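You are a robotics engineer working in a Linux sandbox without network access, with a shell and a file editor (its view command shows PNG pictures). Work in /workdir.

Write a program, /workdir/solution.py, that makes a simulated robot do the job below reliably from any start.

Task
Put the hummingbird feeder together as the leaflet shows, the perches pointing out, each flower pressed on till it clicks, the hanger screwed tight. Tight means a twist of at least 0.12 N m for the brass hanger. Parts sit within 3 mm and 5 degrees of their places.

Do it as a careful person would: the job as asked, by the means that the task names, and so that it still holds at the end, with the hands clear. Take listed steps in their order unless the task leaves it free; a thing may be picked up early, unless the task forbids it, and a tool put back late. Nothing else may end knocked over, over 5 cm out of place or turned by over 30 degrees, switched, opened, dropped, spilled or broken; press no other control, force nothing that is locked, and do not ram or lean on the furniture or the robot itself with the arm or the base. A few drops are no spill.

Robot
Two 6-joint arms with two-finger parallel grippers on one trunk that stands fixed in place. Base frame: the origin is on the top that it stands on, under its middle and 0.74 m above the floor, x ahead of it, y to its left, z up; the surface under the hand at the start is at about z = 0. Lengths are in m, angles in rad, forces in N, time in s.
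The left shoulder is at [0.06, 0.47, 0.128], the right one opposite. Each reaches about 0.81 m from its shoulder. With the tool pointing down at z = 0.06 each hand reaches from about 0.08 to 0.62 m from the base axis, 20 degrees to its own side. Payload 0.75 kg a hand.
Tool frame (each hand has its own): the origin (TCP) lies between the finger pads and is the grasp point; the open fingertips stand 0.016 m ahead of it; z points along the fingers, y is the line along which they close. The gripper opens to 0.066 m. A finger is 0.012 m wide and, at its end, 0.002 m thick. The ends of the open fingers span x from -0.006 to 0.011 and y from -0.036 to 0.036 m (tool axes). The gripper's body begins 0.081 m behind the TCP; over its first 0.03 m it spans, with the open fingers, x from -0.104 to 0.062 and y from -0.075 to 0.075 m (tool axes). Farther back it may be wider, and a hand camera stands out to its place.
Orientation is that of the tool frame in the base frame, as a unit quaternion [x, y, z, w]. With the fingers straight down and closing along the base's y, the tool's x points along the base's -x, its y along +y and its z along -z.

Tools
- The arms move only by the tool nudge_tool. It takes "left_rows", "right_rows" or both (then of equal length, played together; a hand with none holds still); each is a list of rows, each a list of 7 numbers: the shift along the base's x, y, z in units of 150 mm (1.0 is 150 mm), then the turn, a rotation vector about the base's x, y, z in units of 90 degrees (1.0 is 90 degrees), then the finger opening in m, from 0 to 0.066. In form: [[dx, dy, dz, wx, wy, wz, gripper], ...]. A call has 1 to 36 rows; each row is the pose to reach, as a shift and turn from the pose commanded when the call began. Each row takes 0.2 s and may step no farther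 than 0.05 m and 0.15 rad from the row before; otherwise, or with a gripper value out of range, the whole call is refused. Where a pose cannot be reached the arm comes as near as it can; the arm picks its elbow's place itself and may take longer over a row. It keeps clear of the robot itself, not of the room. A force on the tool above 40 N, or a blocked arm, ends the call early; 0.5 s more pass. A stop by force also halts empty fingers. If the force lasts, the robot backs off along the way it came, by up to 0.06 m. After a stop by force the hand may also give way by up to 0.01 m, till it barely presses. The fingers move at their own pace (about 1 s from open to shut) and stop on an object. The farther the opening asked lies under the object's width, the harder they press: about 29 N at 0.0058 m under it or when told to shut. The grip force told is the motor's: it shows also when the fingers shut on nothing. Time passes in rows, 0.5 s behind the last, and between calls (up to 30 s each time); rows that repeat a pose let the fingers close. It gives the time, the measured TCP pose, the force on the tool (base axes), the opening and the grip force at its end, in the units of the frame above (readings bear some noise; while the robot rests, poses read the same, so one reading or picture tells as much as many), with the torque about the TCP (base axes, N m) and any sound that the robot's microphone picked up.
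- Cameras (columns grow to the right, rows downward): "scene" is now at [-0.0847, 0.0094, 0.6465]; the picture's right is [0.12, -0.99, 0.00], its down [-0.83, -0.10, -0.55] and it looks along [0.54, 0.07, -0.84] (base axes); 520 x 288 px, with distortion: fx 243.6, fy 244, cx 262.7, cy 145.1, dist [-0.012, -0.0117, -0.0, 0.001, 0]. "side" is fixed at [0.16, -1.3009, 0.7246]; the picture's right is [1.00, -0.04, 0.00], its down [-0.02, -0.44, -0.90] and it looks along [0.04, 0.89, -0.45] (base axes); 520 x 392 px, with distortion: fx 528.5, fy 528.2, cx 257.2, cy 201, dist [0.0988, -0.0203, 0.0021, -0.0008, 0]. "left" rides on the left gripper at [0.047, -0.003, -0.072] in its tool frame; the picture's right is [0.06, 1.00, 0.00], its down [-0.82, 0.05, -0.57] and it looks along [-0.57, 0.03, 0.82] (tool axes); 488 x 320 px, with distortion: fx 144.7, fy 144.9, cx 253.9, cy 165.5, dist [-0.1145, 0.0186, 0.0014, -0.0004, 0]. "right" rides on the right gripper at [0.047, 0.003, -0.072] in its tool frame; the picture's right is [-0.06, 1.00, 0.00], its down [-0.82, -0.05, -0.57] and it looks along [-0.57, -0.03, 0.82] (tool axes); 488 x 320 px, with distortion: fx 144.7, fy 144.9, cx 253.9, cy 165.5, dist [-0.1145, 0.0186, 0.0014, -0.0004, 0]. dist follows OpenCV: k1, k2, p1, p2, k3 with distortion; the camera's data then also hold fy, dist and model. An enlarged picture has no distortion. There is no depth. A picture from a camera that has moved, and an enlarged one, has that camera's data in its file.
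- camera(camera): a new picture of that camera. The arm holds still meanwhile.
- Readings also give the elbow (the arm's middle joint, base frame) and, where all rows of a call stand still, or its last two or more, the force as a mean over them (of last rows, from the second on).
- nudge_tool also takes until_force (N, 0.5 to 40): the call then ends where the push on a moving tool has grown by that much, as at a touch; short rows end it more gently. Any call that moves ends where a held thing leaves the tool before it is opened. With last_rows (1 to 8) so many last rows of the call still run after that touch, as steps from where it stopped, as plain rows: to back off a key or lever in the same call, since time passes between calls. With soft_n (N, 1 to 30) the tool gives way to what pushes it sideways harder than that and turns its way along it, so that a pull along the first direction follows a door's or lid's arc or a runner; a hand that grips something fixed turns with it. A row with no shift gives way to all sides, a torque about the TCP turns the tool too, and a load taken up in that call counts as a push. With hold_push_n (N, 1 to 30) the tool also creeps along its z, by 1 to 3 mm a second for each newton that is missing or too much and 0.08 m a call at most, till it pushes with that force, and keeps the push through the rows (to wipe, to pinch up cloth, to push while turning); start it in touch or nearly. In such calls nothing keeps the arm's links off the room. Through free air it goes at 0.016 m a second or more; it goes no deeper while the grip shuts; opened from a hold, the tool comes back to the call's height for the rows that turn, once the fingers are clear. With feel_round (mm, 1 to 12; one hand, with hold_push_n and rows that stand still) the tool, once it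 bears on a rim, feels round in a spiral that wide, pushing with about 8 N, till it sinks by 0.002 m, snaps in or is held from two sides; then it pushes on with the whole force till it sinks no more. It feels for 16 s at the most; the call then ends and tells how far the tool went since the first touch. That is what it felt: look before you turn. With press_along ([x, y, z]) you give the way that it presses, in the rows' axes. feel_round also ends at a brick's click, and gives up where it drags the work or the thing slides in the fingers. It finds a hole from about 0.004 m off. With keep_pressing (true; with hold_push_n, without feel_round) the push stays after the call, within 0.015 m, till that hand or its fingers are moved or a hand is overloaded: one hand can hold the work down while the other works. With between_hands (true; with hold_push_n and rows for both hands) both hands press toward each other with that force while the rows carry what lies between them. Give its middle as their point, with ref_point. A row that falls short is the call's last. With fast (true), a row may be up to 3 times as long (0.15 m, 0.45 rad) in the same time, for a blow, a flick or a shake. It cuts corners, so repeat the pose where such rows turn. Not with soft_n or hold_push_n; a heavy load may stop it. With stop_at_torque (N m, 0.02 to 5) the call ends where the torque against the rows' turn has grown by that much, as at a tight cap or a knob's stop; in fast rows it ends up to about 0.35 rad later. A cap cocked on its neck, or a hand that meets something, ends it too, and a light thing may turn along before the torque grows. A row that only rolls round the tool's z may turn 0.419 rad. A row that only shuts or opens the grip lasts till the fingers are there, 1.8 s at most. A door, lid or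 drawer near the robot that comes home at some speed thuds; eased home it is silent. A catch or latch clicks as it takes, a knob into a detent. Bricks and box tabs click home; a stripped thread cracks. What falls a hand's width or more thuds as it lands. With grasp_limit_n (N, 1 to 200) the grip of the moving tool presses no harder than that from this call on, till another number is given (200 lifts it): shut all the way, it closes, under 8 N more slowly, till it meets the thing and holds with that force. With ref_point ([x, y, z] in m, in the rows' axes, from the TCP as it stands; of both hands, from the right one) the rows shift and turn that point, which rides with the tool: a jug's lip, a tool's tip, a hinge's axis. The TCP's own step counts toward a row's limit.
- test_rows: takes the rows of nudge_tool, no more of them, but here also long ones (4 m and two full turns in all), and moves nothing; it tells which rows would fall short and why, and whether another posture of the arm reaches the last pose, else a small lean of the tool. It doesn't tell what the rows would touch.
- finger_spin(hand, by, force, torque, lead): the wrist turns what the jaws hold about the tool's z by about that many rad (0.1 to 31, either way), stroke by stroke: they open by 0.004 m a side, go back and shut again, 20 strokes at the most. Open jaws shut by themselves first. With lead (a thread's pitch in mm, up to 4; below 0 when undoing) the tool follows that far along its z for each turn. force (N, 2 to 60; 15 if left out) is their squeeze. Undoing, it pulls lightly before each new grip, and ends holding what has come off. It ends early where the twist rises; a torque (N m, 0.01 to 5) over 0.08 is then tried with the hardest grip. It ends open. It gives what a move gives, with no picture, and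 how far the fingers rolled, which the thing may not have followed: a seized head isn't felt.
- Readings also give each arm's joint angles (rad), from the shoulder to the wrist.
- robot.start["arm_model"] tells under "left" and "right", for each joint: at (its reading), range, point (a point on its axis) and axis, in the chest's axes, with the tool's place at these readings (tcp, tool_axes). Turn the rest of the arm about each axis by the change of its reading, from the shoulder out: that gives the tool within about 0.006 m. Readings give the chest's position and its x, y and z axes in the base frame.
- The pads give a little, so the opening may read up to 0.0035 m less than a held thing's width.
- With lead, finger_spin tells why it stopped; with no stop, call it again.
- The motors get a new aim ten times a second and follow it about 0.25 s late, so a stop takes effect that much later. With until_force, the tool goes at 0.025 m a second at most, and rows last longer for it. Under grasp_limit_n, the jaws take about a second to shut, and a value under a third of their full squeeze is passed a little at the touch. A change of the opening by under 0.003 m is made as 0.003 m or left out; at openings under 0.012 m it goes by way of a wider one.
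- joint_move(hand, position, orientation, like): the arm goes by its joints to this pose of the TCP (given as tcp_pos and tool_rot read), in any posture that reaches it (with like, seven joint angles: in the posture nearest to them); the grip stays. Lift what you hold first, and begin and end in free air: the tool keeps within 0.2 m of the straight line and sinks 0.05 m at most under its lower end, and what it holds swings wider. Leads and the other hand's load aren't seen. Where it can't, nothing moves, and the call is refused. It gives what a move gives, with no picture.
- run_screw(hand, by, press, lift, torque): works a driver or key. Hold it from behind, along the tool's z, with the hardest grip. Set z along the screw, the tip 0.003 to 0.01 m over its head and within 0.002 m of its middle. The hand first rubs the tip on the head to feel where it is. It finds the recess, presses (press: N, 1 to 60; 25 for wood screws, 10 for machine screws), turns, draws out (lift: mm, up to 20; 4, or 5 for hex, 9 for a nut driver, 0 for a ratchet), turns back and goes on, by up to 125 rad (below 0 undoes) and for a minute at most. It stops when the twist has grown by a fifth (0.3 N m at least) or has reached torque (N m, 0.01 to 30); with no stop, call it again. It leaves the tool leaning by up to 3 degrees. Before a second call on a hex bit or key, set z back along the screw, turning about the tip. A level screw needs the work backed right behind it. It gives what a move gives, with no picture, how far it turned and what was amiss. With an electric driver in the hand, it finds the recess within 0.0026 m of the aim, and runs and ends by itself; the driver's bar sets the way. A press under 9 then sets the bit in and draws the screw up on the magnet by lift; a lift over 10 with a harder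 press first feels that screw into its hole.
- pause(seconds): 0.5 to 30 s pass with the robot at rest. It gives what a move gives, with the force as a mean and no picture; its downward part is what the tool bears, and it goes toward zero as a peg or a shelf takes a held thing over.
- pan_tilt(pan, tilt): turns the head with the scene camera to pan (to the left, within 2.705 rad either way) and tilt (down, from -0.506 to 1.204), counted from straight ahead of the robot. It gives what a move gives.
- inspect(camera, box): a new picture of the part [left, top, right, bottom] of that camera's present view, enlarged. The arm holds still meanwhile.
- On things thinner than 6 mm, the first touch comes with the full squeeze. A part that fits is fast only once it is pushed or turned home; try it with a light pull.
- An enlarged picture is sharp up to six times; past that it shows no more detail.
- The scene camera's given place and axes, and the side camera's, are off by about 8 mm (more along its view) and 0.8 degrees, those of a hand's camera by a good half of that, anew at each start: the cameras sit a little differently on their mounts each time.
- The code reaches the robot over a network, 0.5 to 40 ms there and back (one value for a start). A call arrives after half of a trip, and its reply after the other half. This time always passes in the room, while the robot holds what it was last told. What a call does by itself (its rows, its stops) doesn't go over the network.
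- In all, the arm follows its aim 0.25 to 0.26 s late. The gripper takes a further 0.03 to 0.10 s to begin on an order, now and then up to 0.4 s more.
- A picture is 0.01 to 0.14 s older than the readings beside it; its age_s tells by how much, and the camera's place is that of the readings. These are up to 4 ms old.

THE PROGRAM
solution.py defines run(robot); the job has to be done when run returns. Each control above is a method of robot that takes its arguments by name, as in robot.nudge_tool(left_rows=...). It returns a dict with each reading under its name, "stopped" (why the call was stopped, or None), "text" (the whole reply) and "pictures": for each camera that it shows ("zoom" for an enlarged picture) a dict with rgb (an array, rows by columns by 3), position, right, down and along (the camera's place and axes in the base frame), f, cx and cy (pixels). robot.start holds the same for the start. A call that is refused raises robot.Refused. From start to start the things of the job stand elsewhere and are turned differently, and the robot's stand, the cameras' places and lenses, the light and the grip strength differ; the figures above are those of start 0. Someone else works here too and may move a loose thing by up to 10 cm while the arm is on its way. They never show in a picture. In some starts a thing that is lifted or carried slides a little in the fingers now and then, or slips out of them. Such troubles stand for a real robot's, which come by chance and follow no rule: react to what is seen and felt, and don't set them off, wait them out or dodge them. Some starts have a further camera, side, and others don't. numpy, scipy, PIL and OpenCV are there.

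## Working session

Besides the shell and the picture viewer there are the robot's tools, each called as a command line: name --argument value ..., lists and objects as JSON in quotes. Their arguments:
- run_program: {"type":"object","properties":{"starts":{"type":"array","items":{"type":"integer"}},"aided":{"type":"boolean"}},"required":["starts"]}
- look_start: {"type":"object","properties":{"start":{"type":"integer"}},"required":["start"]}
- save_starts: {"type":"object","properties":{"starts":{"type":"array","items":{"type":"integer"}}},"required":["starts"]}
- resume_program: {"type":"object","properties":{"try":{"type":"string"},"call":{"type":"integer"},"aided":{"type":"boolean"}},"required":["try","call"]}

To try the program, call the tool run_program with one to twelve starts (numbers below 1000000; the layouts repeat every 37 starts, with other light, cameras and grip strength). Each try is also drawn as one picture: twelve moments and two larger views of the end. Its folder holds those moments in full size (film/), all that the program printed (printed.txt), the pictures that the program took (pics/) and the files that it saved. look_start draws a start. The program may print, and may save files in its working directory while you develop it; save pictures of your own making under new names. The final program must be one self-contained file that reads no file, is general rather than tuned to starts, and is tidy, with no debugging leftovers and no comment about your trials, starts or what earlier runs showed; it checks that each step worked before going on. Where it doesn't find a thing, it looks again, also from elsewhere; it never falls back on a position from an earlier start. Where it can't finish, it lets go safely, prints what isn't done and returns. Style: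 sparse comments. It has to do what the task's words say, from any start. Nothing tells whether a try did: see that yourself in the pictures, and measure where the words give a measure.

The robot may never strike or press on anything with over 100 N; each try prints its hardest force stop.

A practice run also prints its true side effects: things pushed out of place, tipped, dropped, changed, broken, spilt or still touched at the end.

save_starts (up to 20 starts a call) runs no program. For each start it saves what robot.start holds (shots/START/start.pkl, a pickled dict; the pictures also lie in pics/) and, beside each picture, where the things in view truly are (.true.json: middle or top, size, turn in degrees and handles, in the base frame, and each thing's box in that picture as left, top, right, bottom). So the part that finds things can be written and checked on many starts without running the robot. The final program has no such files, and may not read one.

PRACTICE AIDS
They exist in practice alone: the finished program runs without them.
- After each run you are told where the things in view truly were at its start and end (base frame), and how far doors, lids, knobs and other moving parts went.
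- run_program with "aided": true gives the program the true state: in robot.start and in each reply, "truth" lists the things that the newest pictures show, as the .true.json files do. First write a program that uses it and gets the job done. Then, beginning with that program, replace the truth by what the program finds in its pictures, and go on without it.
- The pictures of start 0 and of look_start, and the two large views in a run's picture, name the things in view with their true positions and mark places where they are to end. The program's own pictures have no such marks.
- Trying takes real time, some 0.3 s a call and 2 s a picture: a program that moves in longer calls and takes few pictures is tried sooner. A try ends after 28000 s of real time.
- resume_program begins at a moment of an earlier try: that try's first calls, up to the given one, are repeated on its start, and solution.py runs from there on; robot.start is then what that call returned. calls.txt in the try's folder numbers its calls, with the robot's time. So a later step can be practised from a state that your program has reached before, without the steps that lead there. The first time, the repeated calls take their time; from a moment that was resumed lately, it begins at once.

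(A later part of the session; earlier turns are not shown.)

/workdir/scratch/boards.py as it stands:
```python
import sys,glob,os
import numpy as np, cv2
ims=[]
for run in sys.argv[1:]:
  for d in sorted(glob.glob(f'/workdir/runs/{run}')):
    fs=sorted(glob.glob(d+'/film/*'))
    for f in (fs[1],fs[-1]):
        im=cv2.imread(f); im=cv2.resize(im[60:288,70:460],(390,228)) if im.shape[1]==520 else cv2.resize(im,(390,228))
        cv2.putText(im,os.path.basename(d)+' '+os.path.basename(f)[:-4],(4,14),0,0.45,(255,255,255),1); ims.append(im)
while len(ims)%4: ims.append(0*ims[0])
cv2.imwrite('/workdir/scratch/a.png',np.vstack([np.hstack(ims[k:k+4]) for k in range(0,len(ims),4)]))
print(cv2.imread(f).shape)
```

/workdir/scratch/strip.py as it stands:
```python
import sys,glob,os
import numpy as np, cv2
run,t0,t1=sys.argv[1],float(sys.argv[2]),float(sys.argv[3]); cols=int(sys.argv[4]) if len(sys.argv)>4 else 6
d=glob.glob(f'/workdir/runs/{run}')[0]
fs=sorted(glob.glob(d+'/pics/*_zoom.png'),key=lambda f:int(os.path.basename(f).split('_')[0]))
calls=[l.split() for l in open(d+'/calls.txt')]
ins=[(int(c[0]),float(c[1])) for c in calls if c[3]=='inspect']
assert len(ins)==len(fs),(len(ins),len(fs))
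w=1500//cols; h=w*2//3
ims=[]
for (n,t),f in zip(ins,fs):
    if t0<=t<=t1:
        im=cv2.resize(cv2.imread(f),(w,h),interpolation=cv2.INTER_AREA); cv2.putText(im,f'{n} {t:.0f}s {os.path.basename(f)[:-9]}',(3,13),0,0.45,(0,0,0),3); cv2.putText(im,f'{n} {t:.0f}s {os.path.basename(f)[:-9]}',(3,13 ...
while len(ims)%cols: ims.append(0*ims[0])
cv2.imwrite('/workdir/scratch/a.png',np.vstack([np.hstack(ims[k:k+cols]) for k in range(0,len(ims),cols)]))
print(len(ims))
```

View /workdir/scratch/b.png

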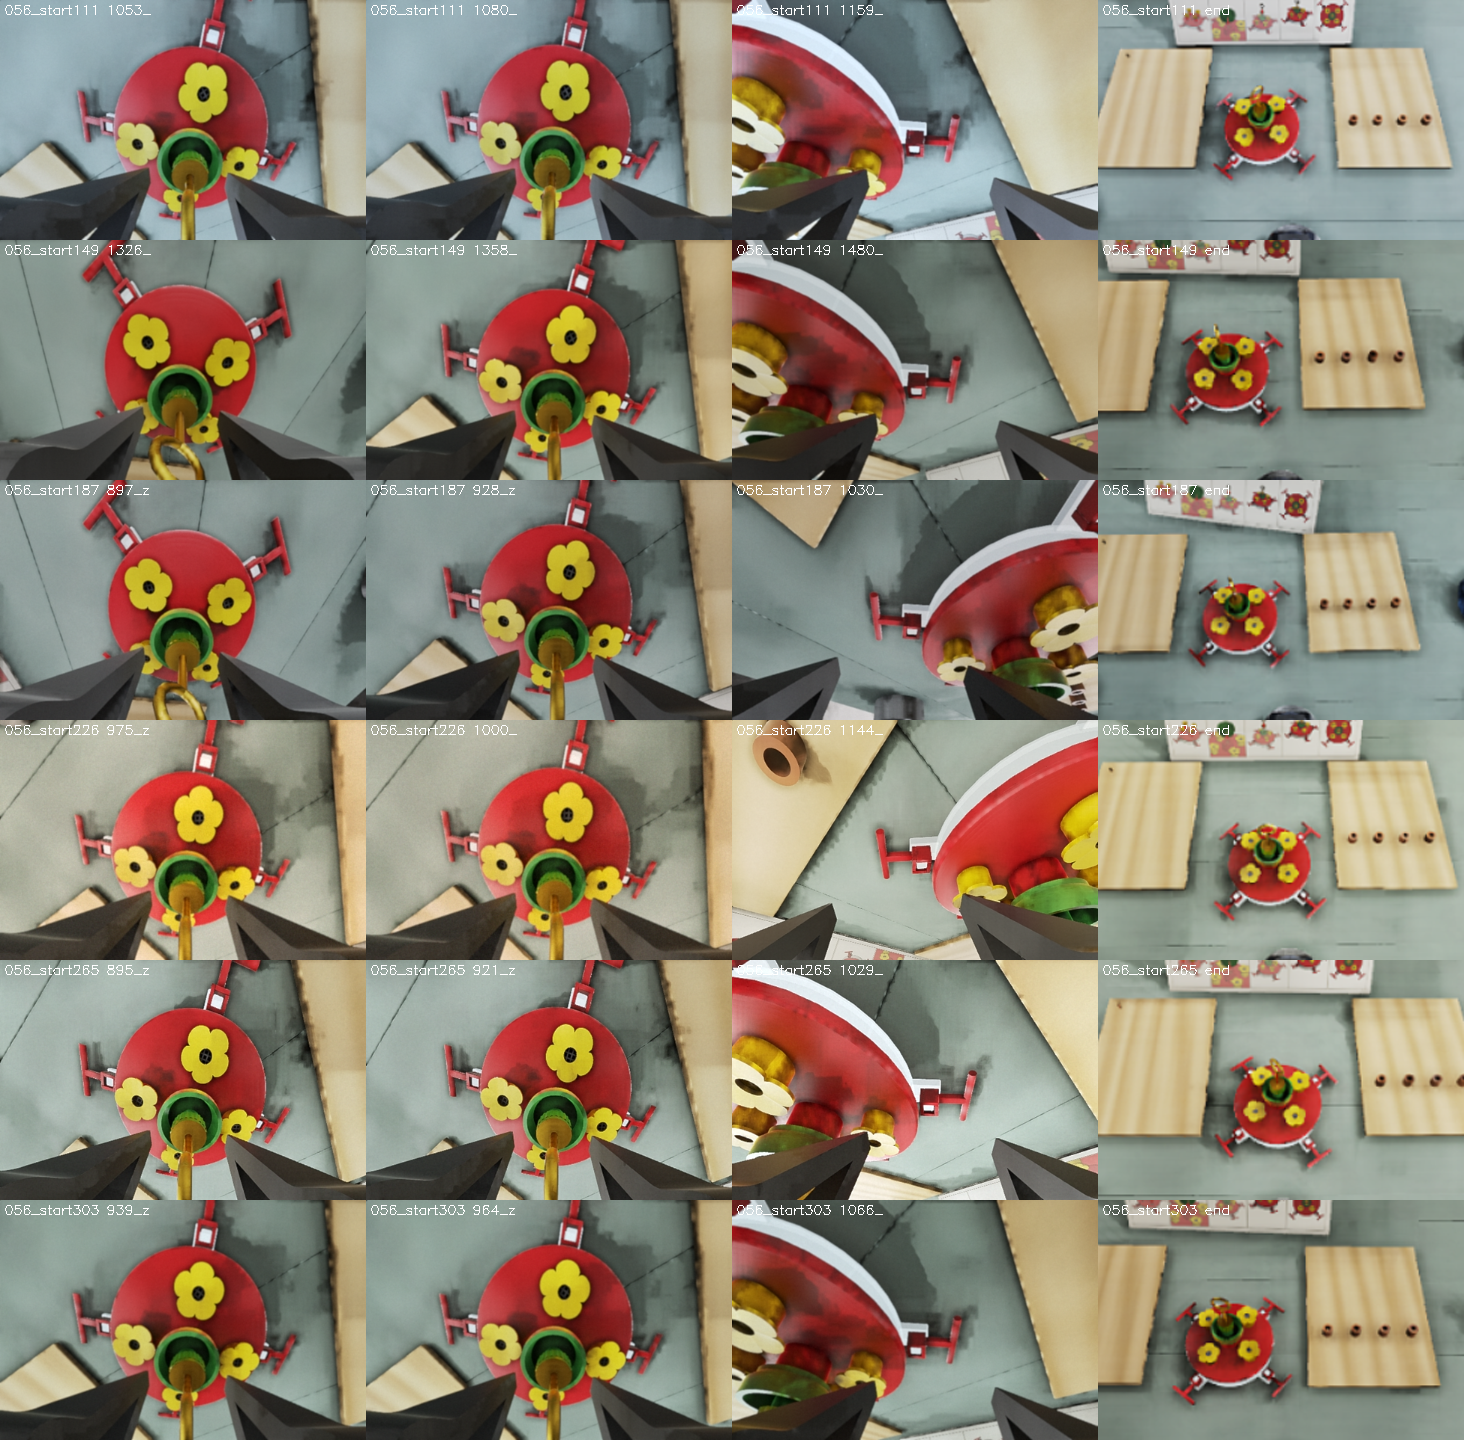

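View /workdir/scratch/a.png

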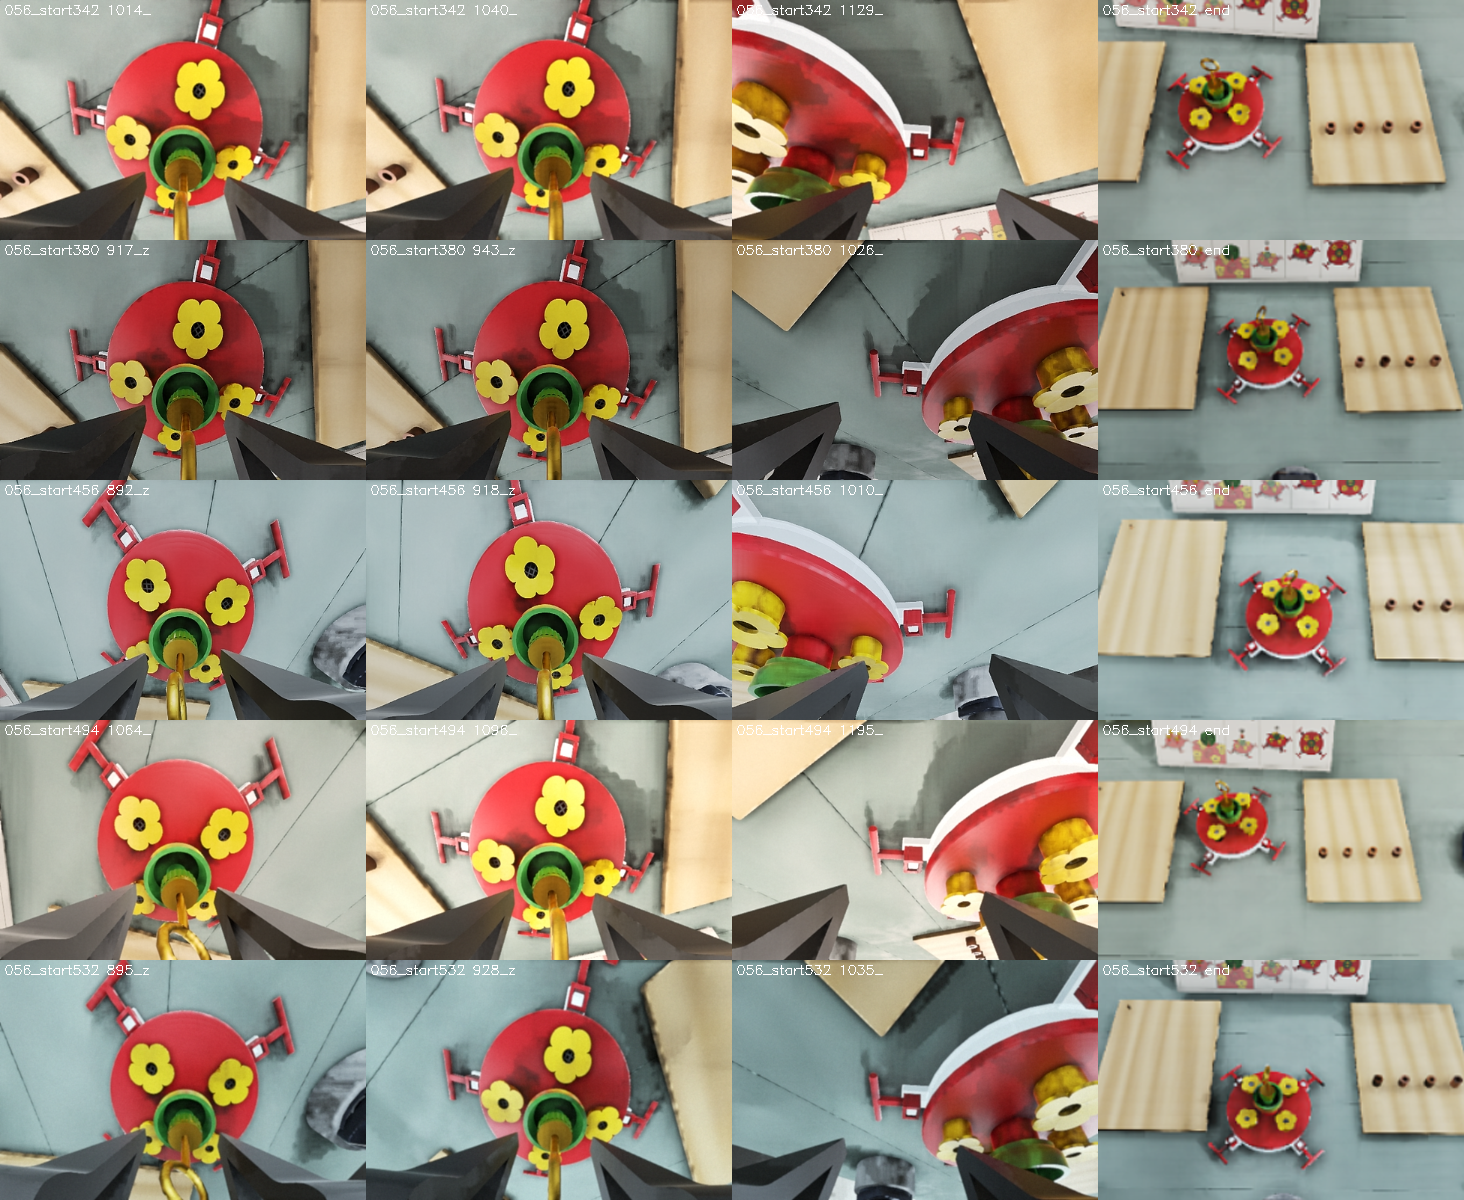

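run_program --starts '[755,793,831,869,907,945,985,1023,1061,1099,1139,1177]'

```text
start 755: the program ran to its end; ended at 1338 s after 1041 calls; force stops 0; side effects: none; picture: runs/058_start755/film.png
truly, at the start (base frame, m): nectar basin middle [0.24, 0.069, 0.047], turned 97.0 degrees; feeder perch middle [0.165, 0.279, 0.018], turned 141.0 degrees; feeder perch middle [0.158, 0.352, 0.015], turned 71.0 degrees; feeder perch middle [0.24, 0.271, 0.018], turned 13.0 degrees; feeder perch middle [0.38, 0.376, 0.018], turned 77.0 degrees; basin gasket middle [0.391, 0.264, 0.015], turned -90.0 degrees; feeder cover middle [0.38, -0.2, 0.027], turned -90.0 degrees; bee guard middle [0.362, -0.302, 0.023], turned -110.0 degrees; bee guard middle [0.282, -0.142, 0.023], turned 144.0 degrees; bee guard middle [0.477, -0.212, 0.013], turned 101.0 degrees; bee guard middle [0.315, -0.301, 0.023], turned -157.0 degrees; ant moat middle [0.282, 0.402, 0.023], turned -24.0 degrees; feeder flower middle [0.186, -0.057, 0.011], turned -124.0 degrees; feeder flower middle [0.191, -0.126, 0.021], turned -110.0 degrees; feeder flower middle [0.145, -0.305, 0.014], turned 111.0 degrees; feeder flower middle [0.127, -0.206, 0.011], turned 54.0 degrees
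truly, at the end (base frame, m): nectar basin middle [0.2, 0.048, 0.047], turned 89.0 degrees; feeder perch middle [0.131, -0.019, 0.016], turned -136.0 degrees; feeder perch middle [0.269, 0.116, 0.016], turned 44.0 degrees; feeder perch middle [0.268, -0.021, 0.016], turned -45.0 degrees; feeder perch middle [0.133, 0.117, 0.016], turned 134.0 degrees; basin gasket middle [0.2, 0.048, 0.027], turned -167.0 degrees; feeder cover middle [0.201, 0.047, 0.043], turned -91.0 degrees; bee guard middle [0.168, 0.08, 0.042], turned 60.0 degrees; bee guard middle [0.233, 0.08, 0.042], turned 73.0 degrees; bee guard middle [0.168, 0.016, 0.042], turned 141.0 degrees; bee guard middle [0.232, 0.015, 0.042], turned 143.0 degrees; ant moat middle [0.2, 0.047, 0.073], turned -36.0 degrees; feeder flower middle [0.233, 0.08, 0.048], turned 11.0 degrees; feeder flower middle [0.232, 0.015, 0.048], turned -171.0 degrees; feeder flower middle [0.167, 0.016, 0.048], turned -9.0 degrees; feeder flower middle [0.168, 0.081, 0.048], turned 122.0 degrees
Done: the flowers clicked, the hanger is tight, the perches are within 3.3 degrees.

start 793: the program ran to its end; ended at 1366 s after 1074 calls; force stops 0; side effects: none; picture: runs/058_start793/film.png
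truly, at the start (base frame, m): nectar basin middle [0.291, 0.004, 0.047], turned 171.0 degrees; feeder perch middle [0.179, 0.354, 0.018], turned -145.0 degrees; feeder perch middle [0.189, 0.213, 0.018], turned -67.0 degrees; feeder perch middle [0.268, 0.193, 0.018], turned 90.0 degrees; feeder perch middle [0.283, 0.338, 0.018], turned 88.0 degrees; basin gasket middle [0.391, 0.214, 0.015], turned -90.0 degrees; feeder cover middle [0.454, -0.314, 0.024], turned 82.0 degrees; bee guard middle [0.353, -0.189, 0.023], turned 143.0 degrees; bee guard middle [0.421, -0.19, 0.023], turned -154.0 degrees; bee guard middle [0.265, -0.275, 0.024], turned -90.0 degrees; bee guard middle [0.303, -0.145, 0.023], turned 78.0 degrees; ant moat middle [0.398, 0.347, 0.023], turned 121.0 degrees; feeder flower middle [0.141, -0.186, 0.014], turned -79.0 degrees; feeder flower middle [0.101, -0.199, 0.011], turned 113.0 degrees; feeder flower middle [0.119, -0.326, 0.011], turned 102.0 degrees; feeder flower middle [0.177, -0.38, 0.011], turned 96.0 degrees
truly, at the end (base frame, m): nectar basin middle [0.201, -0.007, 0.047], turned 176.0 degrees; feeder perch middle [0.265, -0.08, 0.016], turned -48.0 degrees; feeder perch middle [0.129, -0.071, 0.016], turned -138.0 degrees; feeder perch middle [0.137, 0.065, 0.016], turned 131.0 degrees; feeder perch middle [0.274, 0.057, 0.016], turned 41.0 degrees; basin gasket middle [0.201, -0.007, 0.027], turned -64.0 degrees; feeder cover middle [0.202, -0.006, 0.043], turned 86.0 degrees; bee guard middle [0.172, 0.027, 0.042], turned -154.0 degrees; bee guard middle [0.236, 0.023, 0.042], turned -161.0 degrees; bee guard middle [0.167, -0.037, 0.042], turned 35.0 degrees; bee guard middle [0.232, -0.041, 0.042], turned 14.0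 degrees; ant moat middle [0.202, -0.007, 0.073], turned 115.0 degrees; feeder flower middle [0.232, -0.041, 0.048], turned -93.0 degrees; feeder flower middle [0.167, -0.037, 0.048], turned 137.0 degrees; feeder flower middle [0.171, 0.028, 0.048], turned 177.0 degrees; feeder flower middle [0.236, 0.023, 0.048], turned 41.0 degrees
Trying again: the fingers did not get the bee guard
Trying again: the flower has left the fingers
No flower sits well on the seat.
Done: the flowers clicked, the hanger is tight, the perches are within 1.0 degrees.

start 831: the program ran to its end; ended at 1407 s after 1070 calls; force stops 0; side effects: none; picture: runs/058_start831/film.png
truly, at the start (base frame, m): nectar basin middle [0.244, 0.008, 0.047], turned 85.0 degrees; feeder perch middle [0.151, 0.188, 0.014], turned -134.0 degrees; feeder perch middle [0.275, 0.258, 0.018], turned -104.0 degrees; feeder perch middle [0.194, 0.355, 0.018], turned 97.0 degrees; feeder perch middle [0.258, 0.126, 0.012], turned -170.0 degrees; basin gasket middle [0.391, 0.214, 0.015], turned -90.0 degrees; feeder cover middle [0.45, -0.309, 0.025], turned -179.0 degrees; bee guard middle [0.408, -0.194, 0.023], turned -4.0 degrees; bee guard middle [0.295, -0.428, 0.006], turned -127.0 degrees; bee guard middle [0.398, -0.126, 0.013], turned 145.0 degrees; bee guard middle [0.275, -0.124, 0.006], turned -178.0 degrees; ant moat middle [0.387, 0.332, 0.023], turned 154.0 degrees; feeder flower middle [0.161, -0.127, 0.014], turned -158.0 degrees; feeder flower middle [0.229, -0.111, 0.011], turned -32.0 degrees; feeder flower middle [0.135, -0.246, 0.011], turned 0.0 degrees; feeder flower middle [0.134, -0.341, 0.014], turned 94.0 degrees
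truly, at the end (base frame, m): nectar basin middle [0.248, 0.016, 0.047], turned 78.0 degrees; feeder perch middle [0.301, -0.065, 0.016], turned -57.0 degrees; feeder perch middle [0.167, -0.037, 0.016], turned -146.0 degrees; feeder perch middle [0.195, 0.097, 0.016], turned 124.0 degrees; feeder perch middle [0.329, 0.069, 0.016], turned 33.0 degrees; basin gasket middle [0.248, 0.017, 0.027], turned -89.0 degrees; feeder cover middle [0.249, 0.016, 0.043], turned 168.0 degrees; bee guard middle [0.274, -0.022, 0.042], turned -88.0 degrees; bee guard middle [0.287, 0.042, 0.042], turned -42.0 degrees; bee guard middle [0.21, -0.008, 0.042], turned 78.0 degrees; bee guard middle [0.224, 0.055, 0.042], turned 16.0 degrees; ant moat middle [0.248, 0.017, 0.073], turned 157.0 degrees; feeder flower middle [0.287, 0.042, 0.048], turned -126.0 degrees; feeder flower middle [0.223, 0.055, 0.048], turned -5.0 degrees; feeder flower middle [0.273, -0.022, 0.048], turned -5.0 degrees; feeder flower middle [0.209, -0.009, 0.048], turned -25.0 degrees
Trying again: the fingers did not get the bee guard
Trying again: the fingers do not get round the bee guard
Done: the flowers clicked, the hanger is tight, the perches are within 1.3 degrees.

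start 869: the program ran to its end; ended at 1413 s after 1073 calls; force stops 0; side effects: none; picture: runs/058_start869/film.png
truly, at the start (base frame, m): nectar basin middle [0.312, 0.044, 0.047], turned 42.0 degrees; feeder perch middle [0.193, 0.243, 0.018], turned 90.0 degrees; feeder perch middle [0.157, 0.354, 0.015], turned -164.0 degrees; feeder perch middle [0.268, 0.243, 0.018], turned 90.0 degrees; feeder perch middle [0.268, 0.333, 0.018], turned 90.0 degrees; basin gasket middle [0.391, 0.264, 0.015], turned -90.0 degrees; feeder cover middle [0.442, -0.275, 0.025], turned 26.0 degrees; bee guard middle [0.28, -0.075, 0.006], turned 79.0 degrees; bee guard middle [0.386, -0.129, 0.023], turned -72.0 degrees; bee guard middle [0.327, -0.083, 0.013], turned -57.0 degrees; bee guard middle [0.384, -0.098, 0.023], turned 82.0 degrees; ant moat middle [0.355, 0.382, 0.023], turned -90.0 degrees; feeder flower middle [0.167, -0.03, 0.011], turned 95.0 degrees; feeder flower middle [0.131, -0.122, 0.011], turned -94.0 degrees; feeder flower middle [0.135, -0.265, 0.011], turned 112.0 degrees; feeder flower middle [0.197, -0.193, 0.021], turned -62.0 degrees
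truly, at the end (base frame, m): nectar basin middle [0.252, 0.055, 0.047], turned 25.0 degrees; feeder perch middle [0.219, -0.036, 0.016], turned -110.0 degrees; feeder perch middle [0.161, 0.088, 0.016], turned 161.0 degrees; feeder perch middle [0.343, 0.022, 0.016], turned -19.0 degrees; feeder perch middle [0.284, 0.146, 0.016], turned 70.0 degrees; basin gasket middle [0.251, 0.055, 0.027], turned -125.0 degrees; feeder cover middle [0.252, 0.055, 0.043], turned 116.0 degrees; bee guard middle [0.268, 0.098, 0.042], turned -109.0 degrees; bee guard middle [0.209, 0.071, 0.042], turned 85.0 degrees; bee guard middle [0.237, 0.012, 0.042], turned -131.0 degrees; bee guard middle [0.295, 0.039, 0.042], turned -4.0 degrees; ant moat middle [0.253, 0.055, 0.073], turned -96.0 degrees; feeder flower middle [0.267, 0.098, 0.048], turned 72.0 degrees; feeder flower middle [0.237, 0.011, 0.048], turned 139.0 degrees; feeder flower middle [0.209, 0.07, 0.048], turned 115.0 degrees; feeder flower middle [0.295, 0.039, 0.048], turned -178.0 degrees
Trying again: the gasket is not where it was
Trying again: the fingers do not get round the bee guard
Trying again: no flower is in sight
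Trying again: no hanger is in sight
Done: the flowers clicked, the hanger is tight, the perches are within 2.2 degrees.

start 907: the program ran to its end; ended at 1257 s after 986 calls; force stops 0; side effects: none; picture: runs/058_start907/film.png
truly, at the start (base frame, m): nectar basin middle [0.304, 0.041, 0.047], turned -131.0 degrees; feeder perch middle [0.193, 0.243, 0.018], turned 90.0 degrees; feeder perch middle [0.375, 0.381, 0.018], turned 8.0 degrees; feeder perch middle [0.273, 0.248, 0.018], turned -66.0 degrees; feeder perch middle [0.231, 0.178, 0.014], turned 106.0 degrees; basin gasket middle [0.391, 0.264, 0.015], turned -90.0 degrees; feeder cover middle [0.392, -0.256, 0.027], turned 179.0 degrees; bee guard middle [0.352, -0.155, 0.023], turned 153.0 degrees; bee guard middle [0.239, -0.163, 0.023], turned 96.0 degrees; bee guard middle [0.32, -0.15, 0.023], turned -150.0 degrees; bee guard middle [0.328, -0.083, 0.013], turned -161.0 degrees; ant moat middle [0.274, 0.363, 0.023], turned 119.0 degrees; feeder flower middle [0.108, -0.023, 0.011], turned -171.0 degrees; feeder flower middle [0.176, -0.125, 0.021], turned -30.0 degrees; feeder flower middle [0.114, -0.241, 0.011], turned -123.0 degrees; feeder flower middle [0.175, -0.196, 0.021], turned -174.0 degrees
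truly, at the end (base frame, m): nectar basin middle [0.242, 0.05, 0.047], turned -80.0 degrees; feeder perch middle [0.322, -0.005, 0.016], turned -34.0 degrees; feeder perch middle [0.298, 0.13, 0.016], turned 55.0 degrees; feeder perch middle [0.187, -0.029, 0.016], turned -125.0 degrees; feeder perch middle [0.164, 0.106, 0.016], turned 145.0 degrees; basin gasket middle [0.243, 0.051, 0.027], turned -46.0 degrees; feeder cover middle [0.243, 0.05, 0.043], turned -170.0 degrees; bee guard middle [0.216, 0.013, 0.042], turned -39.0 degrees; bee guard middle [0.269, 0.087, 0.042], turned -95.0 degrees; bee guard middle [0.205, 0.077, 0.042], turned -5.0 degrees; bee guard middle [0.28, 0.024, 0.042], turned 166.0 degrees; ant moat middle [0.243, 0.05, 0.073], turned 126.0 degrees; feeder flower middle [0.216, 0.013, 0.048], turned -69.0 degrees; feeder flower middle [0.28, 0.024, 0.048], turned -134.0 degrees; feeder flower middle [0.269, 0.088, 0.048], turned -26.0 degrees; feeder flower middle [0.205, 0.077, 0.048], turned -53.0 degrees
Done: the flowers clicked, the hanger is tight, the perches are within 3.2 degrees.

start 945: the program ran to its end; ended at 1249 s after 966 calls; force stops 0; side effects: none; picture: runs/058_start945/film.png
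truly, at the start (base frame, m): nectar basin middle [0.209, -0.027, 0.047], turned 56.0 degrees; feeder perch middle [0.264, 0.123, 0.013], turned -132.0 degrees; feeder perch middle [0.176, 0.35, 0.018], turned 134.0 degrees; feeder perch middle [0.268, 0.193, 0.018], turned 90.0 degrees; feeder perch middle [0.224, 0.258, 0.018], turned 35.0 degrees; basin gasket middle [0.391, 0.214, 0.015], turned -90.0 degrees; feeder cover middle [0.38, -0.25, 0.027], turned -90.0 degrees; bee guard middle [0.357, -0.151, 0.023], turned -156.0 degrees; bee guard middle [0.283, -0.176, 0.023], turned -15.0 degrees; bee guard middle [0.351, -0.354, 0.023], turned -5.0 degrees; bee guard middle [0.415, -0.147, 0.023], turned 171.0 degrees; ant moat middle [0.34, 0.351, 0.023], turned -10.0 degrees; feeder flower middle [0.197, -0.163, 0.021], turned -90.0 degrees; feeder flower middle [0.118, -0.175, 0.011], turned -78.0 degrees; feeder flower middle [0.103, -0.281, 0.011], turned -104.0 degrees; feeder flower middle [0.216, -0.288, 0.021], turned -16.0 degrees
truly, at the end (base frame, m): nectar basin middle [0.226, 0.002, 0.047], turned 83.0 degrees; feeder perch middle [0.286, -0.073, 0.016], turned -50.0 degrees; feeder perch middle [0.167, 0.079, 0.016], turned 129.0 degrees; feeder perch middle [0.15, -0.058, 0.016], turned -142.0 degrees; feeder perch middle [0.302, 0.062, 0.016], turned 38.0 degrees; basin gasket middle [0.226, 0.003, 0.027], turned -96.0 degrees; feeder cover middle [0.226, 0.002, 0.043], turned -97.0 degrees; bee guard middle [0.263, 0.03, 0.042], turned -143.0 degrees; bee guard middle [0.198, 0.038, 0.042], turned 73.0 degrees; bee guard middle [0.19, -0.025, 0.042], turned -160.0 degrees; bee guard middle [0.255, -0.034, 0.042], turned 150.0 degrees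; ant moat middle [0.226, 0.002, 0.073], turned -3.0 degrees; feeder flower middle [0.19, -0.026, 0.048], turned 17.0 degrees; feeder flower middle [0.255, -0.034, 0.048], turned -178.0 degrees; feeder flower middle [0.262, 0.031, 0.048], turned -118.0 degrees; feeder flower middle [0.198, 0.039, 0.048], turned 44.0 degrees
Trying again: the fingers do not get round the hanger
Done: the flowers clicked, the hanger is tight, the perches are within 1.2 degrees.

start 985: the program ran to its end; ended at 1991 s after 1458 calls; force stops 0; side effects: none; picture: runs/058_start985/film.png
truly, at the start (base frame, m): nectar basin middle [0.237, 0.012, 0.047], turned -10.0 degrees; feeder perch middle [0.157, 0.197, 0.015], turned -137.0 degrees; feeder perch middle [0.211, 0.354, 0.018], turned 107.0 degrees; feeder perch middle [0.268, 0.193, 0.018], turned 90.0 degrees; feeder perch middle [0.265, 0.285, 0.018], turned -77.0 degrees; basin gasket middle [0.391, 0.214, 0.015], turned -90.0 degrees; feeder cover middle [0.399, -0.351, 0.026], turned 108.0 degrees; bee guard middle [0.269, -0.156, 0.023], turned 128.0 degrees; bee guard middle [0.341, -0.13, 0.013], turned -128.0 degrees; bee guard middle [0.265, -0.275, 0.024], turned -90.0 degrees; bee guard middle [0.265, -0.325, 0.024], turned -90.0 degrees; ant moat middle [0.355, 0.332, 0.023], turned -90.0 degrees; feeder flower middle [0.206, -0.211, 0.021], turned -126.0 degrees; feeder flower middle [0.142, -0.181, 0.011], turned 103.0 degrees; feeder flower middle [0.234, -0.377, 0.011], turned 165.0 degrees; feeder flower middle [0.103, -0.299, 0.011], turned -46.0 degrees
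truly, at the end (base frame, m): nectar basin middle [0.275, 0.075, 0.053], turned 33.0 degrees; feeder perch middle [0.254, -0.017, 0.016], turned -101.0 degrees; feeder perch middle [0.18, 0.097, 0.023], turned 168.0 degrees; feeder perch middle [0.369, 0.056, 0.02], turned -12.0 degrees; feeder perch middle [0.295, 0.171, 0.027], turned 78.0 degrees; basin gasket middle [0.275, 0.075, 0.033], turned 162.0 degrees; feeder cover middle [0.275, 0.075, 0.049], turned 123.0 degrees; bee guard middle [0.265, 0.03, 0.044], turned -90.0 degrees; bee guard middle [0.229, 0.085, 0.048], turned 147.0 degrees; bee guard middle [0.284, 0.12, 0.05], turned -111.0 degrees; bee guard middle [0.319, 0.065, 0.047], turned -88.0 degrees; ant moat middle [0.355, 0.336, 0.023], turned -89.0 degrees; feeder flower middle [0.319, 0.065, 0.053], turned 180.0 degrees; feeder flower middle [0.152, -0.148, 0.017], turned 110.0 degrees; feeder flower middle [0.23, 0.084, 0.054], turned -30.0 degrees; feeder flower middle [0.265, 0.03, 0.051], turned 98.0 degrees
Trying again: the views of the left hand do not agree
Trying again: the fingers did not get the bee guard
Trying again: the flower has left the fingers
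No flower sits well on the seat.
Trying again: the right arm was stopped: stopped in row 24 (right hand): the held thing left the tool; the commanded pose is now the measured one
Trying again: the basin is not where it was
A perch is off its seat.
A perch is off its seat.
A perch is off its seat.
Trying again: the perch does not go onto its seat
No perch sits well on the seat.
Trying again: the perch does not go onto its seat
No perch sits well on the seat.
Trying again: the perch does not go onto its seat
No perch sits well on the seat.
No perch sits well on the seat.
Trying again: no perch is in sight
Trying again: the fingers did not get the perch
Trying again: there is no way to take the perch
Trying again: no flower is in sight
Trying again: no flower is in sight
Trying again: no flower is in sight
Trying again: no flower is in sight
Trying again: no flower is in sight
Trying again: no flower is in sight
Giving up: too many attempts have failed
Not done: 1 flower, 1 ant moat, 1 hanger, the perches' levelling

start 1023: the program ran to its end; ended at 1392 s after 1078 calls; force stops 0; side effects: none; picture: runs/058_start1023/film.png
truly, at the start (base frame, m): nectar basin middle [0.34, 0.1, 0.047], turned 65.0 degrees; feeder perch middle [0.234, 0.234, 0.016], turned -89.0 degrees; feeder perch middle [0.251, 0.342, 0.018], turned 41.0 degrees; feeder perch middle [0.158, 0.283, 0.016], turned 13.0 degrees; feeder perch middle [0.274, 0.413, 0.018], turned 95.0 degrees; basin gasket middle [0.391, 0.314, 0.015], turned -90.0 degrees; feeder cover middle [0.437, -0.219, 0.025], turned -89.0 degrees; bee guard middle [0.323, -0.219, 0.023], turned 33.0 degrees; bee guard middle [0.399, -0.032, 0.013], turned 125.0 degrees; bee guard middle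 [0.265, -0.031, 0.013], turned -33.0 degrees; bee guard middle [0.281, -0.164, 0.023], turned -58.0 degrees; ant moat middle [0.355, 0.432, 0.023], turned -90.0 degrees; feeder flower middle [0.103, -0.002, 0.011], turned 68.0 degrees; feeder flower middle [0.187, 0.016, 0.011], turned 120.0 degrees; feeder flower middle [0.188, -0.283, 0.014], turned 42.0 degrees; feeder flower middle [0.119, -0.286, 0.011], turned -35.0 degrees
truly, at the end (base frame, m): nectar basin middle [0.332, 0.11, 0.047], turned 102.0 degrees; feeder perch middle [0.28, 0.029, 0.016], turned -122.0 degrees; feeder perch middle [0.413, 0.057, 0.016], turned -33.0 degrees; feeder perch middle [0.385, 0.191, 0.016], turned 57.0 degrees; feeder perch middle [0.251, 0.163, 0.016], turned 148.0 degrees; basin gasket middle [0.332, 0.11, 0.027], turned -155.0 degrees; feeder cover middle [0.333, 0.109, 0.043], turned 12.0 degrees; bee guard middle [0.37, 0.085, 0.042], turned -100.0 degrees; bee guard middle [0.357, 0.148, 0.042], turned -40.0 degrees; bee guard middle [0.294, 0.135, 0.042], turned 98.0 degrees; bee guard middle [0.307, 0.072, 0.042], turned -179.0 degrees; ant moat middle [0.332, 0.11, 0.073], turned -94.0 degrees; feeder flower middle [0.307, 0.072, 0.048], turned -150.0 degrees; feeder flower middle [0.294, 0.135, 0.048], turned -18.0 degrees; feeder flower middle [0.371, 0.085, 0.048], turned -97.0 degrees; feeder flower middle [0.357, 0.148, 0.048], turned 48.0 degrees
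No cover sits well on the seat.
No bee guard sits well on the seat.
Done: the flowers clicked, the hanger is tight, the perches are within 1.4 degrees.

start 1061: the program ran to its end; ended at 1456 s after 1088 calls; force stops 0; side effects: none; picture: runs/058_start1061/film.png
truly, at the start (base frame, m): nectar basin middle [0.217, 0.134, 0.047], turned 170.0 degrees; feeder perch middle [0.179, 0.324, 0.018], turned -75.0 degrees; feeder perch middle [0.193, 0.383, 0.018], turned 90.0 degrees; feeder perch middle [0.25, 0.28, 0.018], turned -67.0 degrees; feeder perch middle [0.268, 0.413, 0.018], turned 118.0 degrees; basin gasket middle [0.391, 0.314, 0.015], turned -90.0 degrees; feeder cover middle [0.38, -0.15, 0.027], turned -90.0 degrees; bee guard middle [0.245, -0.051, 0.023], turned -104.0 degrees; bee guard middle [0.247, -0.116, 0.023], turned 177.0 degrees; bee guard middle [0.346, -0.024, 0.006], turned -178.0 degrees; bee guard middle [0.298, -0.148, 0.023], turned -14.0 degrees; ant moat middle [0.34, 0.446, 0.023], turned -2.0 degrees; feeder flower middle [0.152, -0.092, 0.011], turned -117.0 degrees; feeder flower middle [0.145, -0.003, 0.011], turned -104.0 degrees; feeder flower middle [0.227, -0.224, 0.021], turned 20.0 degrees; feeder flower middle [0.116, -0.282, 0.011], turned 72.0 degrees
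truly, at the end (base frame, m): nectar basin middle [0.209, 0.084, 0.047], turned -179.0 degrees; feeder perch middle [0.142, 0.014, 0.016], turned -134.0 degrees; feeder perch middle [0.278, 0.017, 0.016], turned -44.0 degrees; feeder perch middle [0.276, 0.154, 0.016], turned 46.0 degrees; feeder perch middle [0.139, 0.152, 0.016], turned 136.0 degrees; basin gasket middle [0.209, 0.084, 0.027], turned -106.0 degrees; feeder cover middle [0.21, 0.084, 0.043], turned -89.0 degrees; bee guard middle [0.242, 0.053, 0.042], turned -84.0 degrees; bee guard middle [0.176, 0.116, 0.042], turned -88.0 degrees; bee guard middle [0.177, 0.051, 0.042], turned 27.0 degrees; bee guard middle [0.24, 0.117, 0.042], turned -178.0 degrees; ant moat middle [0.209, 0.085, 0.073], turned -5.0 degrees; feeder flower middle [0.242, 0.052, 0.048], turned 89.0 degrees; feeder flower middle [0.177, 0.051, 0.048], turned 25.0 degrees; feeder flower middle [0.176, 0.116, 0.048], turned 125.0 degrees; feeder flower middle [0.241, 0.117, 0.048], turned -133.0 degrees
Trying again: the perch is not where it was
Trying again: the right arm finds no way to [223. 136. 110.]
Trying again: the flower is not where it was
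Done: the flowers clicked, the hanger is tight, the perches are within 2.0 degrees.

start 1099: the program ran to its end; ended at 1213 s after 988 calls; force stops 0; side effects: none; picture: runs/058_start1099/film.png
truly, at the start (base frame, m): nectar basin middle [0.275, 0.0, 0.047], turned -90.0 degrees; feeder perch middle [0.152, 0.21, 0.014], turned -127.0 degrees; feeder perch middle [0.173, 0.352, 0.018], turned -94.0 degrees; feeder perch middle [0.222, 0.13, 0.013], turned 171.0 degrees; feeder perch middle [0.244, 0.282, 0.018], turned 31.0 degrees; basin gasket middle [0.391, 0.214, 0.015], turned -90.0 degrees; feeder cover middle [0.38, -0.25, 0.027], turned -90.0 degrees; bee guard middle [0.24, -0.196, 0.023], turned 70.0 degrees; bee guard middle [0.35, -0.124, 0.013], turned -87.0 degrees; bee guard middle [0.3, -0.347, 0.023], turned -62.0 degrees; bee guard middle [0.425, -0.152, 0.023], turned -137.0 degrees; ant moat middle [0.355, 0.332, 0.023], turned -90.0 degrees; feeder flower middle [0.106, -0.112, 0.011], turned 64.0 degrees; feeder flower middle [0.213, -0.109, 0.011], turned -89.0 degrees; feeder flower middle [0.168, -0.282, 0.021], turned -13.0 degrees; feeder flower middle [0.248, -0.292, 0.021], turned 96.0 degrees
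truly, at the end (base frame, m): nectar basin middle [0.191, 0.013, 0.047], turned -95.0 degrees; feeder perch middle [0.118, -0.05, 0.016], turned -140.0 degrees; feeder perch middle [0.128, 0.086, 0.016], turned 131.0 degrees; feeder perch middle [0.265, 0.075, 0.016], turned 40.0 degrees; feeder perch middle [0.253, -0.061, 0.016], turned -49.0 degrees; basin gasket middle [0.192, 0.013, 0.027], turned -94.0 degrees; feeder cover middle [0.191, 0.012, 0.043], turned -95.0 degrees; bee guard middle [0.162, 0.047, 0.042], turned 128.0 degrees; bee guard middle [0.156, -0.016, 0.042], turned 49.0 degrees; bee guard middle [0.226, 0.042, 0.042], turned -120.0 degrees; bee guard middle [0.22, -0.022, 0.042], turned 91.0 degrees; ant moat middle [0.191, 0.013, 0.073], turned -95.0 degrees; feeder flower middle [0.156, -0.017, 0.048], turned -151.0 degrees; feeder flower middle [0.226, 0.043, 0.048], turned -115.0 degrees; feeder flower middle [0.221, -0.022, 0.048], turned -103.0 degrees; feeder flower middle [0.161, 0.048, 0.048], turned 145.0 degrees
Trying again: the bee guard is not where it was
Done: the flowers clicked, the hanger is tight, the perches are within 1.8 degrees.

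start 1139: the program ran to its end; ended at 1303 s after 1027 calls; force stops 0; side effects: none; picture: runs/058_start1139/film.png
truly, at the start (base frame, m): nectar basin middle [0.26, -0.023, 0.047], turned 80.0 degrees; feeder perch middle [0.157, 0.182, 0.013], turned -73.0 degrees; feeder perch middle [0.274, 0.188, 0.018], turned 107.0 degrees; feeder perch middle [0.158, 0.347, 0.016], turned -10.0 degrees; feeder perch middle [0.15, 0.249, 0.012], turned -94.0 degrees; basin gasket middle [0.391, 0.214, 0.015], turned -90.0 degrees; feeder cover middle [0.373, -0.338, 0.027], turned -3.0 degrees; bee guard middle [0.433, -0.207, 0.023], turned -120.0 degrees; bee guard middle [0.302, -0.145, 0.023], turned -51.0 degrees; bee guard middle [0.354, -0.196, 0.023], turned 34.0 degrees; bee guard middle [0.341, -0.122, 0.006], turned 12.0 degrees; ant moat middle [0.385, 0.341, 0.023], turned -79.0 degrees; feeder flower middle [0.139, -0.149, 0.011], turned -116.0 degrees; feeder flower middle [0.126, -0.091, 0.011], turned -120.0 degrees; feeder flower middle [0.13, -0.251, 0.011], turned 128.0 degrees; feeder flower middle [0.223, -0.382, 0.014], turned -26.0 degrees
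truly, at the end (base frame, m): nectar basin middle [0.255, 0.023, 0.047], turned 97.0 degrees; feeder perch middle [0.331, -0.036, 0.016], turned -37.0 degrees; feeder perch middle [0.314, 0.099, 0.016], turned 51.0 degrees; feeder perch middle [0.179, 0.083, 0.016], turned 143.0 degrees; feeder perch middle [0.196, -0.053, 0.016], turned -128.0 degrees; basin gasket middle [0.255, 0.022, 0.027], turned -72.0 degrees; feeder cover middle [0.254, 0.022, 0.043], turned 7.0 degrees; bee guard middle [0.227, -0.013, 0.042], turned 54.0 degrees; bee guard middle [0.219, 0.051, 0.042], turned 124.0 degrees; bee guard middle [0.291, -0.006, 0.042], turned -21.0 degrees; bee guard middle [0.283, 0.059, 0.042], turned -81.0 degrees; ant moat middle [0.255, 0.023, 0.073], turned -76.0 degrees; feeder flower middle [0.291, -0.005, 0.048], turned -119.0 degrees; feeder flower middle [0.219, 0.052, 0.048], turned -86.0 degrees; feeder flower middle [0.283, 0.059, 0.048], turned -128.0 degrees; feeder flower middle [0.226, -0.013, 0.048], turned 100.0 degrees
Trying again: the left arm cannot reach [189.  89.  18.]
Trying again: the fingers did not get the bee guard
Trying again: the right arm cannot reach [221.  46.  79.]
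No bee guard sits well on the seat.
Done: the flowers clicked, the hanger is tight, the perches are within 2.2 degrees.

start 1177: the program ran to its end; ended at 1198 s after 945 calls; force stops 0; side effects: none; picture: runs/058_start1177/film.png
truly, at the start (base frame, m): nectar basin middle [0.304, -0.011, 0.047], turned 88.0 degrees; feeder perch middle [0.226, 0.135, 0.018], turned -30.0 degrees; feeder perch middle [0.149, 0.242, 0.013], turned -77.0 degrees; feeder perch middle [0.234, 0.343, 0.018], turned 40.0 degrees; feeder perch middle [0.274, 0.228, 0.018], turned -79.0 degrees; basin gasket middle [0.387, 0.2, 0.015], turned -91.0 degrees; feeder cover middle [0.38, -0.25, 0.027], turned -90.0 degrees; bee guard middle [0.312, -0.124, 0.013], turned 22.0 degrees; bee guard middle [0.236, -0.132, 0.013], turned 122.0 degrees; bee guard middle [0.28, -0.236, 0.023], turned 115.0 degrees; bee guard middle [0.262, -0.346, 0.023], turned 180.0 degrees; ant moat middle [0.353, 0.318, 0.023], turned -91.0 degrees; feeder flower middle [0.131, -0.152, 0.014], turned -91.0 degrees; feeder flower middle [0.159, -0.105, 0.011], turned 168.0 degrees; feeder flower middle [0.121, -0.291, 0.011], turned -13.0 degrees; feeder flower middle [0.203, -0.299, 0.021], turned -174.0 degrees
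truly, at the end (base frame, m): nectar basin middle [0.201, 0.017, 0.047], turned 88.0 degrees; feeder perch middle [0.131, -0.05, 0.016], turned -137.0 degrees; feeder perch middle [0.134, 0.087, 0.016], turned 135.0 degrees; feeder perch middle [0.267, -0.053, 0.016], turned -46.0 degrees; feeder perch middle [0.271, 0.084, 0.016], turned 43.0 degrees; basin gasket middle [0.2, 0.017, 0.027], turned -50.0 degrees; feeder cover middle [0.201, 0.017, 0.043], turned -92.0 degrees; bee guard middle [0.167, -0.014, 0.042], turned 159.0 degrees; bee guard middle [0.234, 0.048, 0.042], turned 38.0 degrees; bee guard middle [0.169, 0.05, 0.042], turned -130.0 degrees; bee guard middle [0.233, -0.016, 0.042], turned 69.0 degrees; ant moat middle [0.201, 0.017, 0.073], turned -96.0 degrees; feeder flower middle [0.234, 0.049, 0.048], turned -122.0 degrees; feeder flower middle [0.232, -0.016, 0.048], turned 43.0 degrees; feeder flower middle [0.169, 0.051, 0.048], turned 20.0 degrees; feeder flower middle [0.167, -0.014, 0.048], turned -49.0 degrees
Done: the flowers clicked, the hanger is tight, the perches are within 1.7 degrees.
```

```bash
cd /workdir; cmp solution.py scratch/final_058.py && echo same; python3 scratch/boards.py '058*'; cp scratch/a.png scratch/b.png; ls runs/058_start985/film; python3 scratch/strip.py 058_start985 690 930 8
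```

```text
same
(400, 640, 3)
00_0s.png
01_44s.png
02_90s.png
03_192s.png
04_303s.png
05_468s.png
06_640s.png
07_792s.png
08_979s.png
09_1342s.png
10_1674s.png
11_1991s.png
48
```

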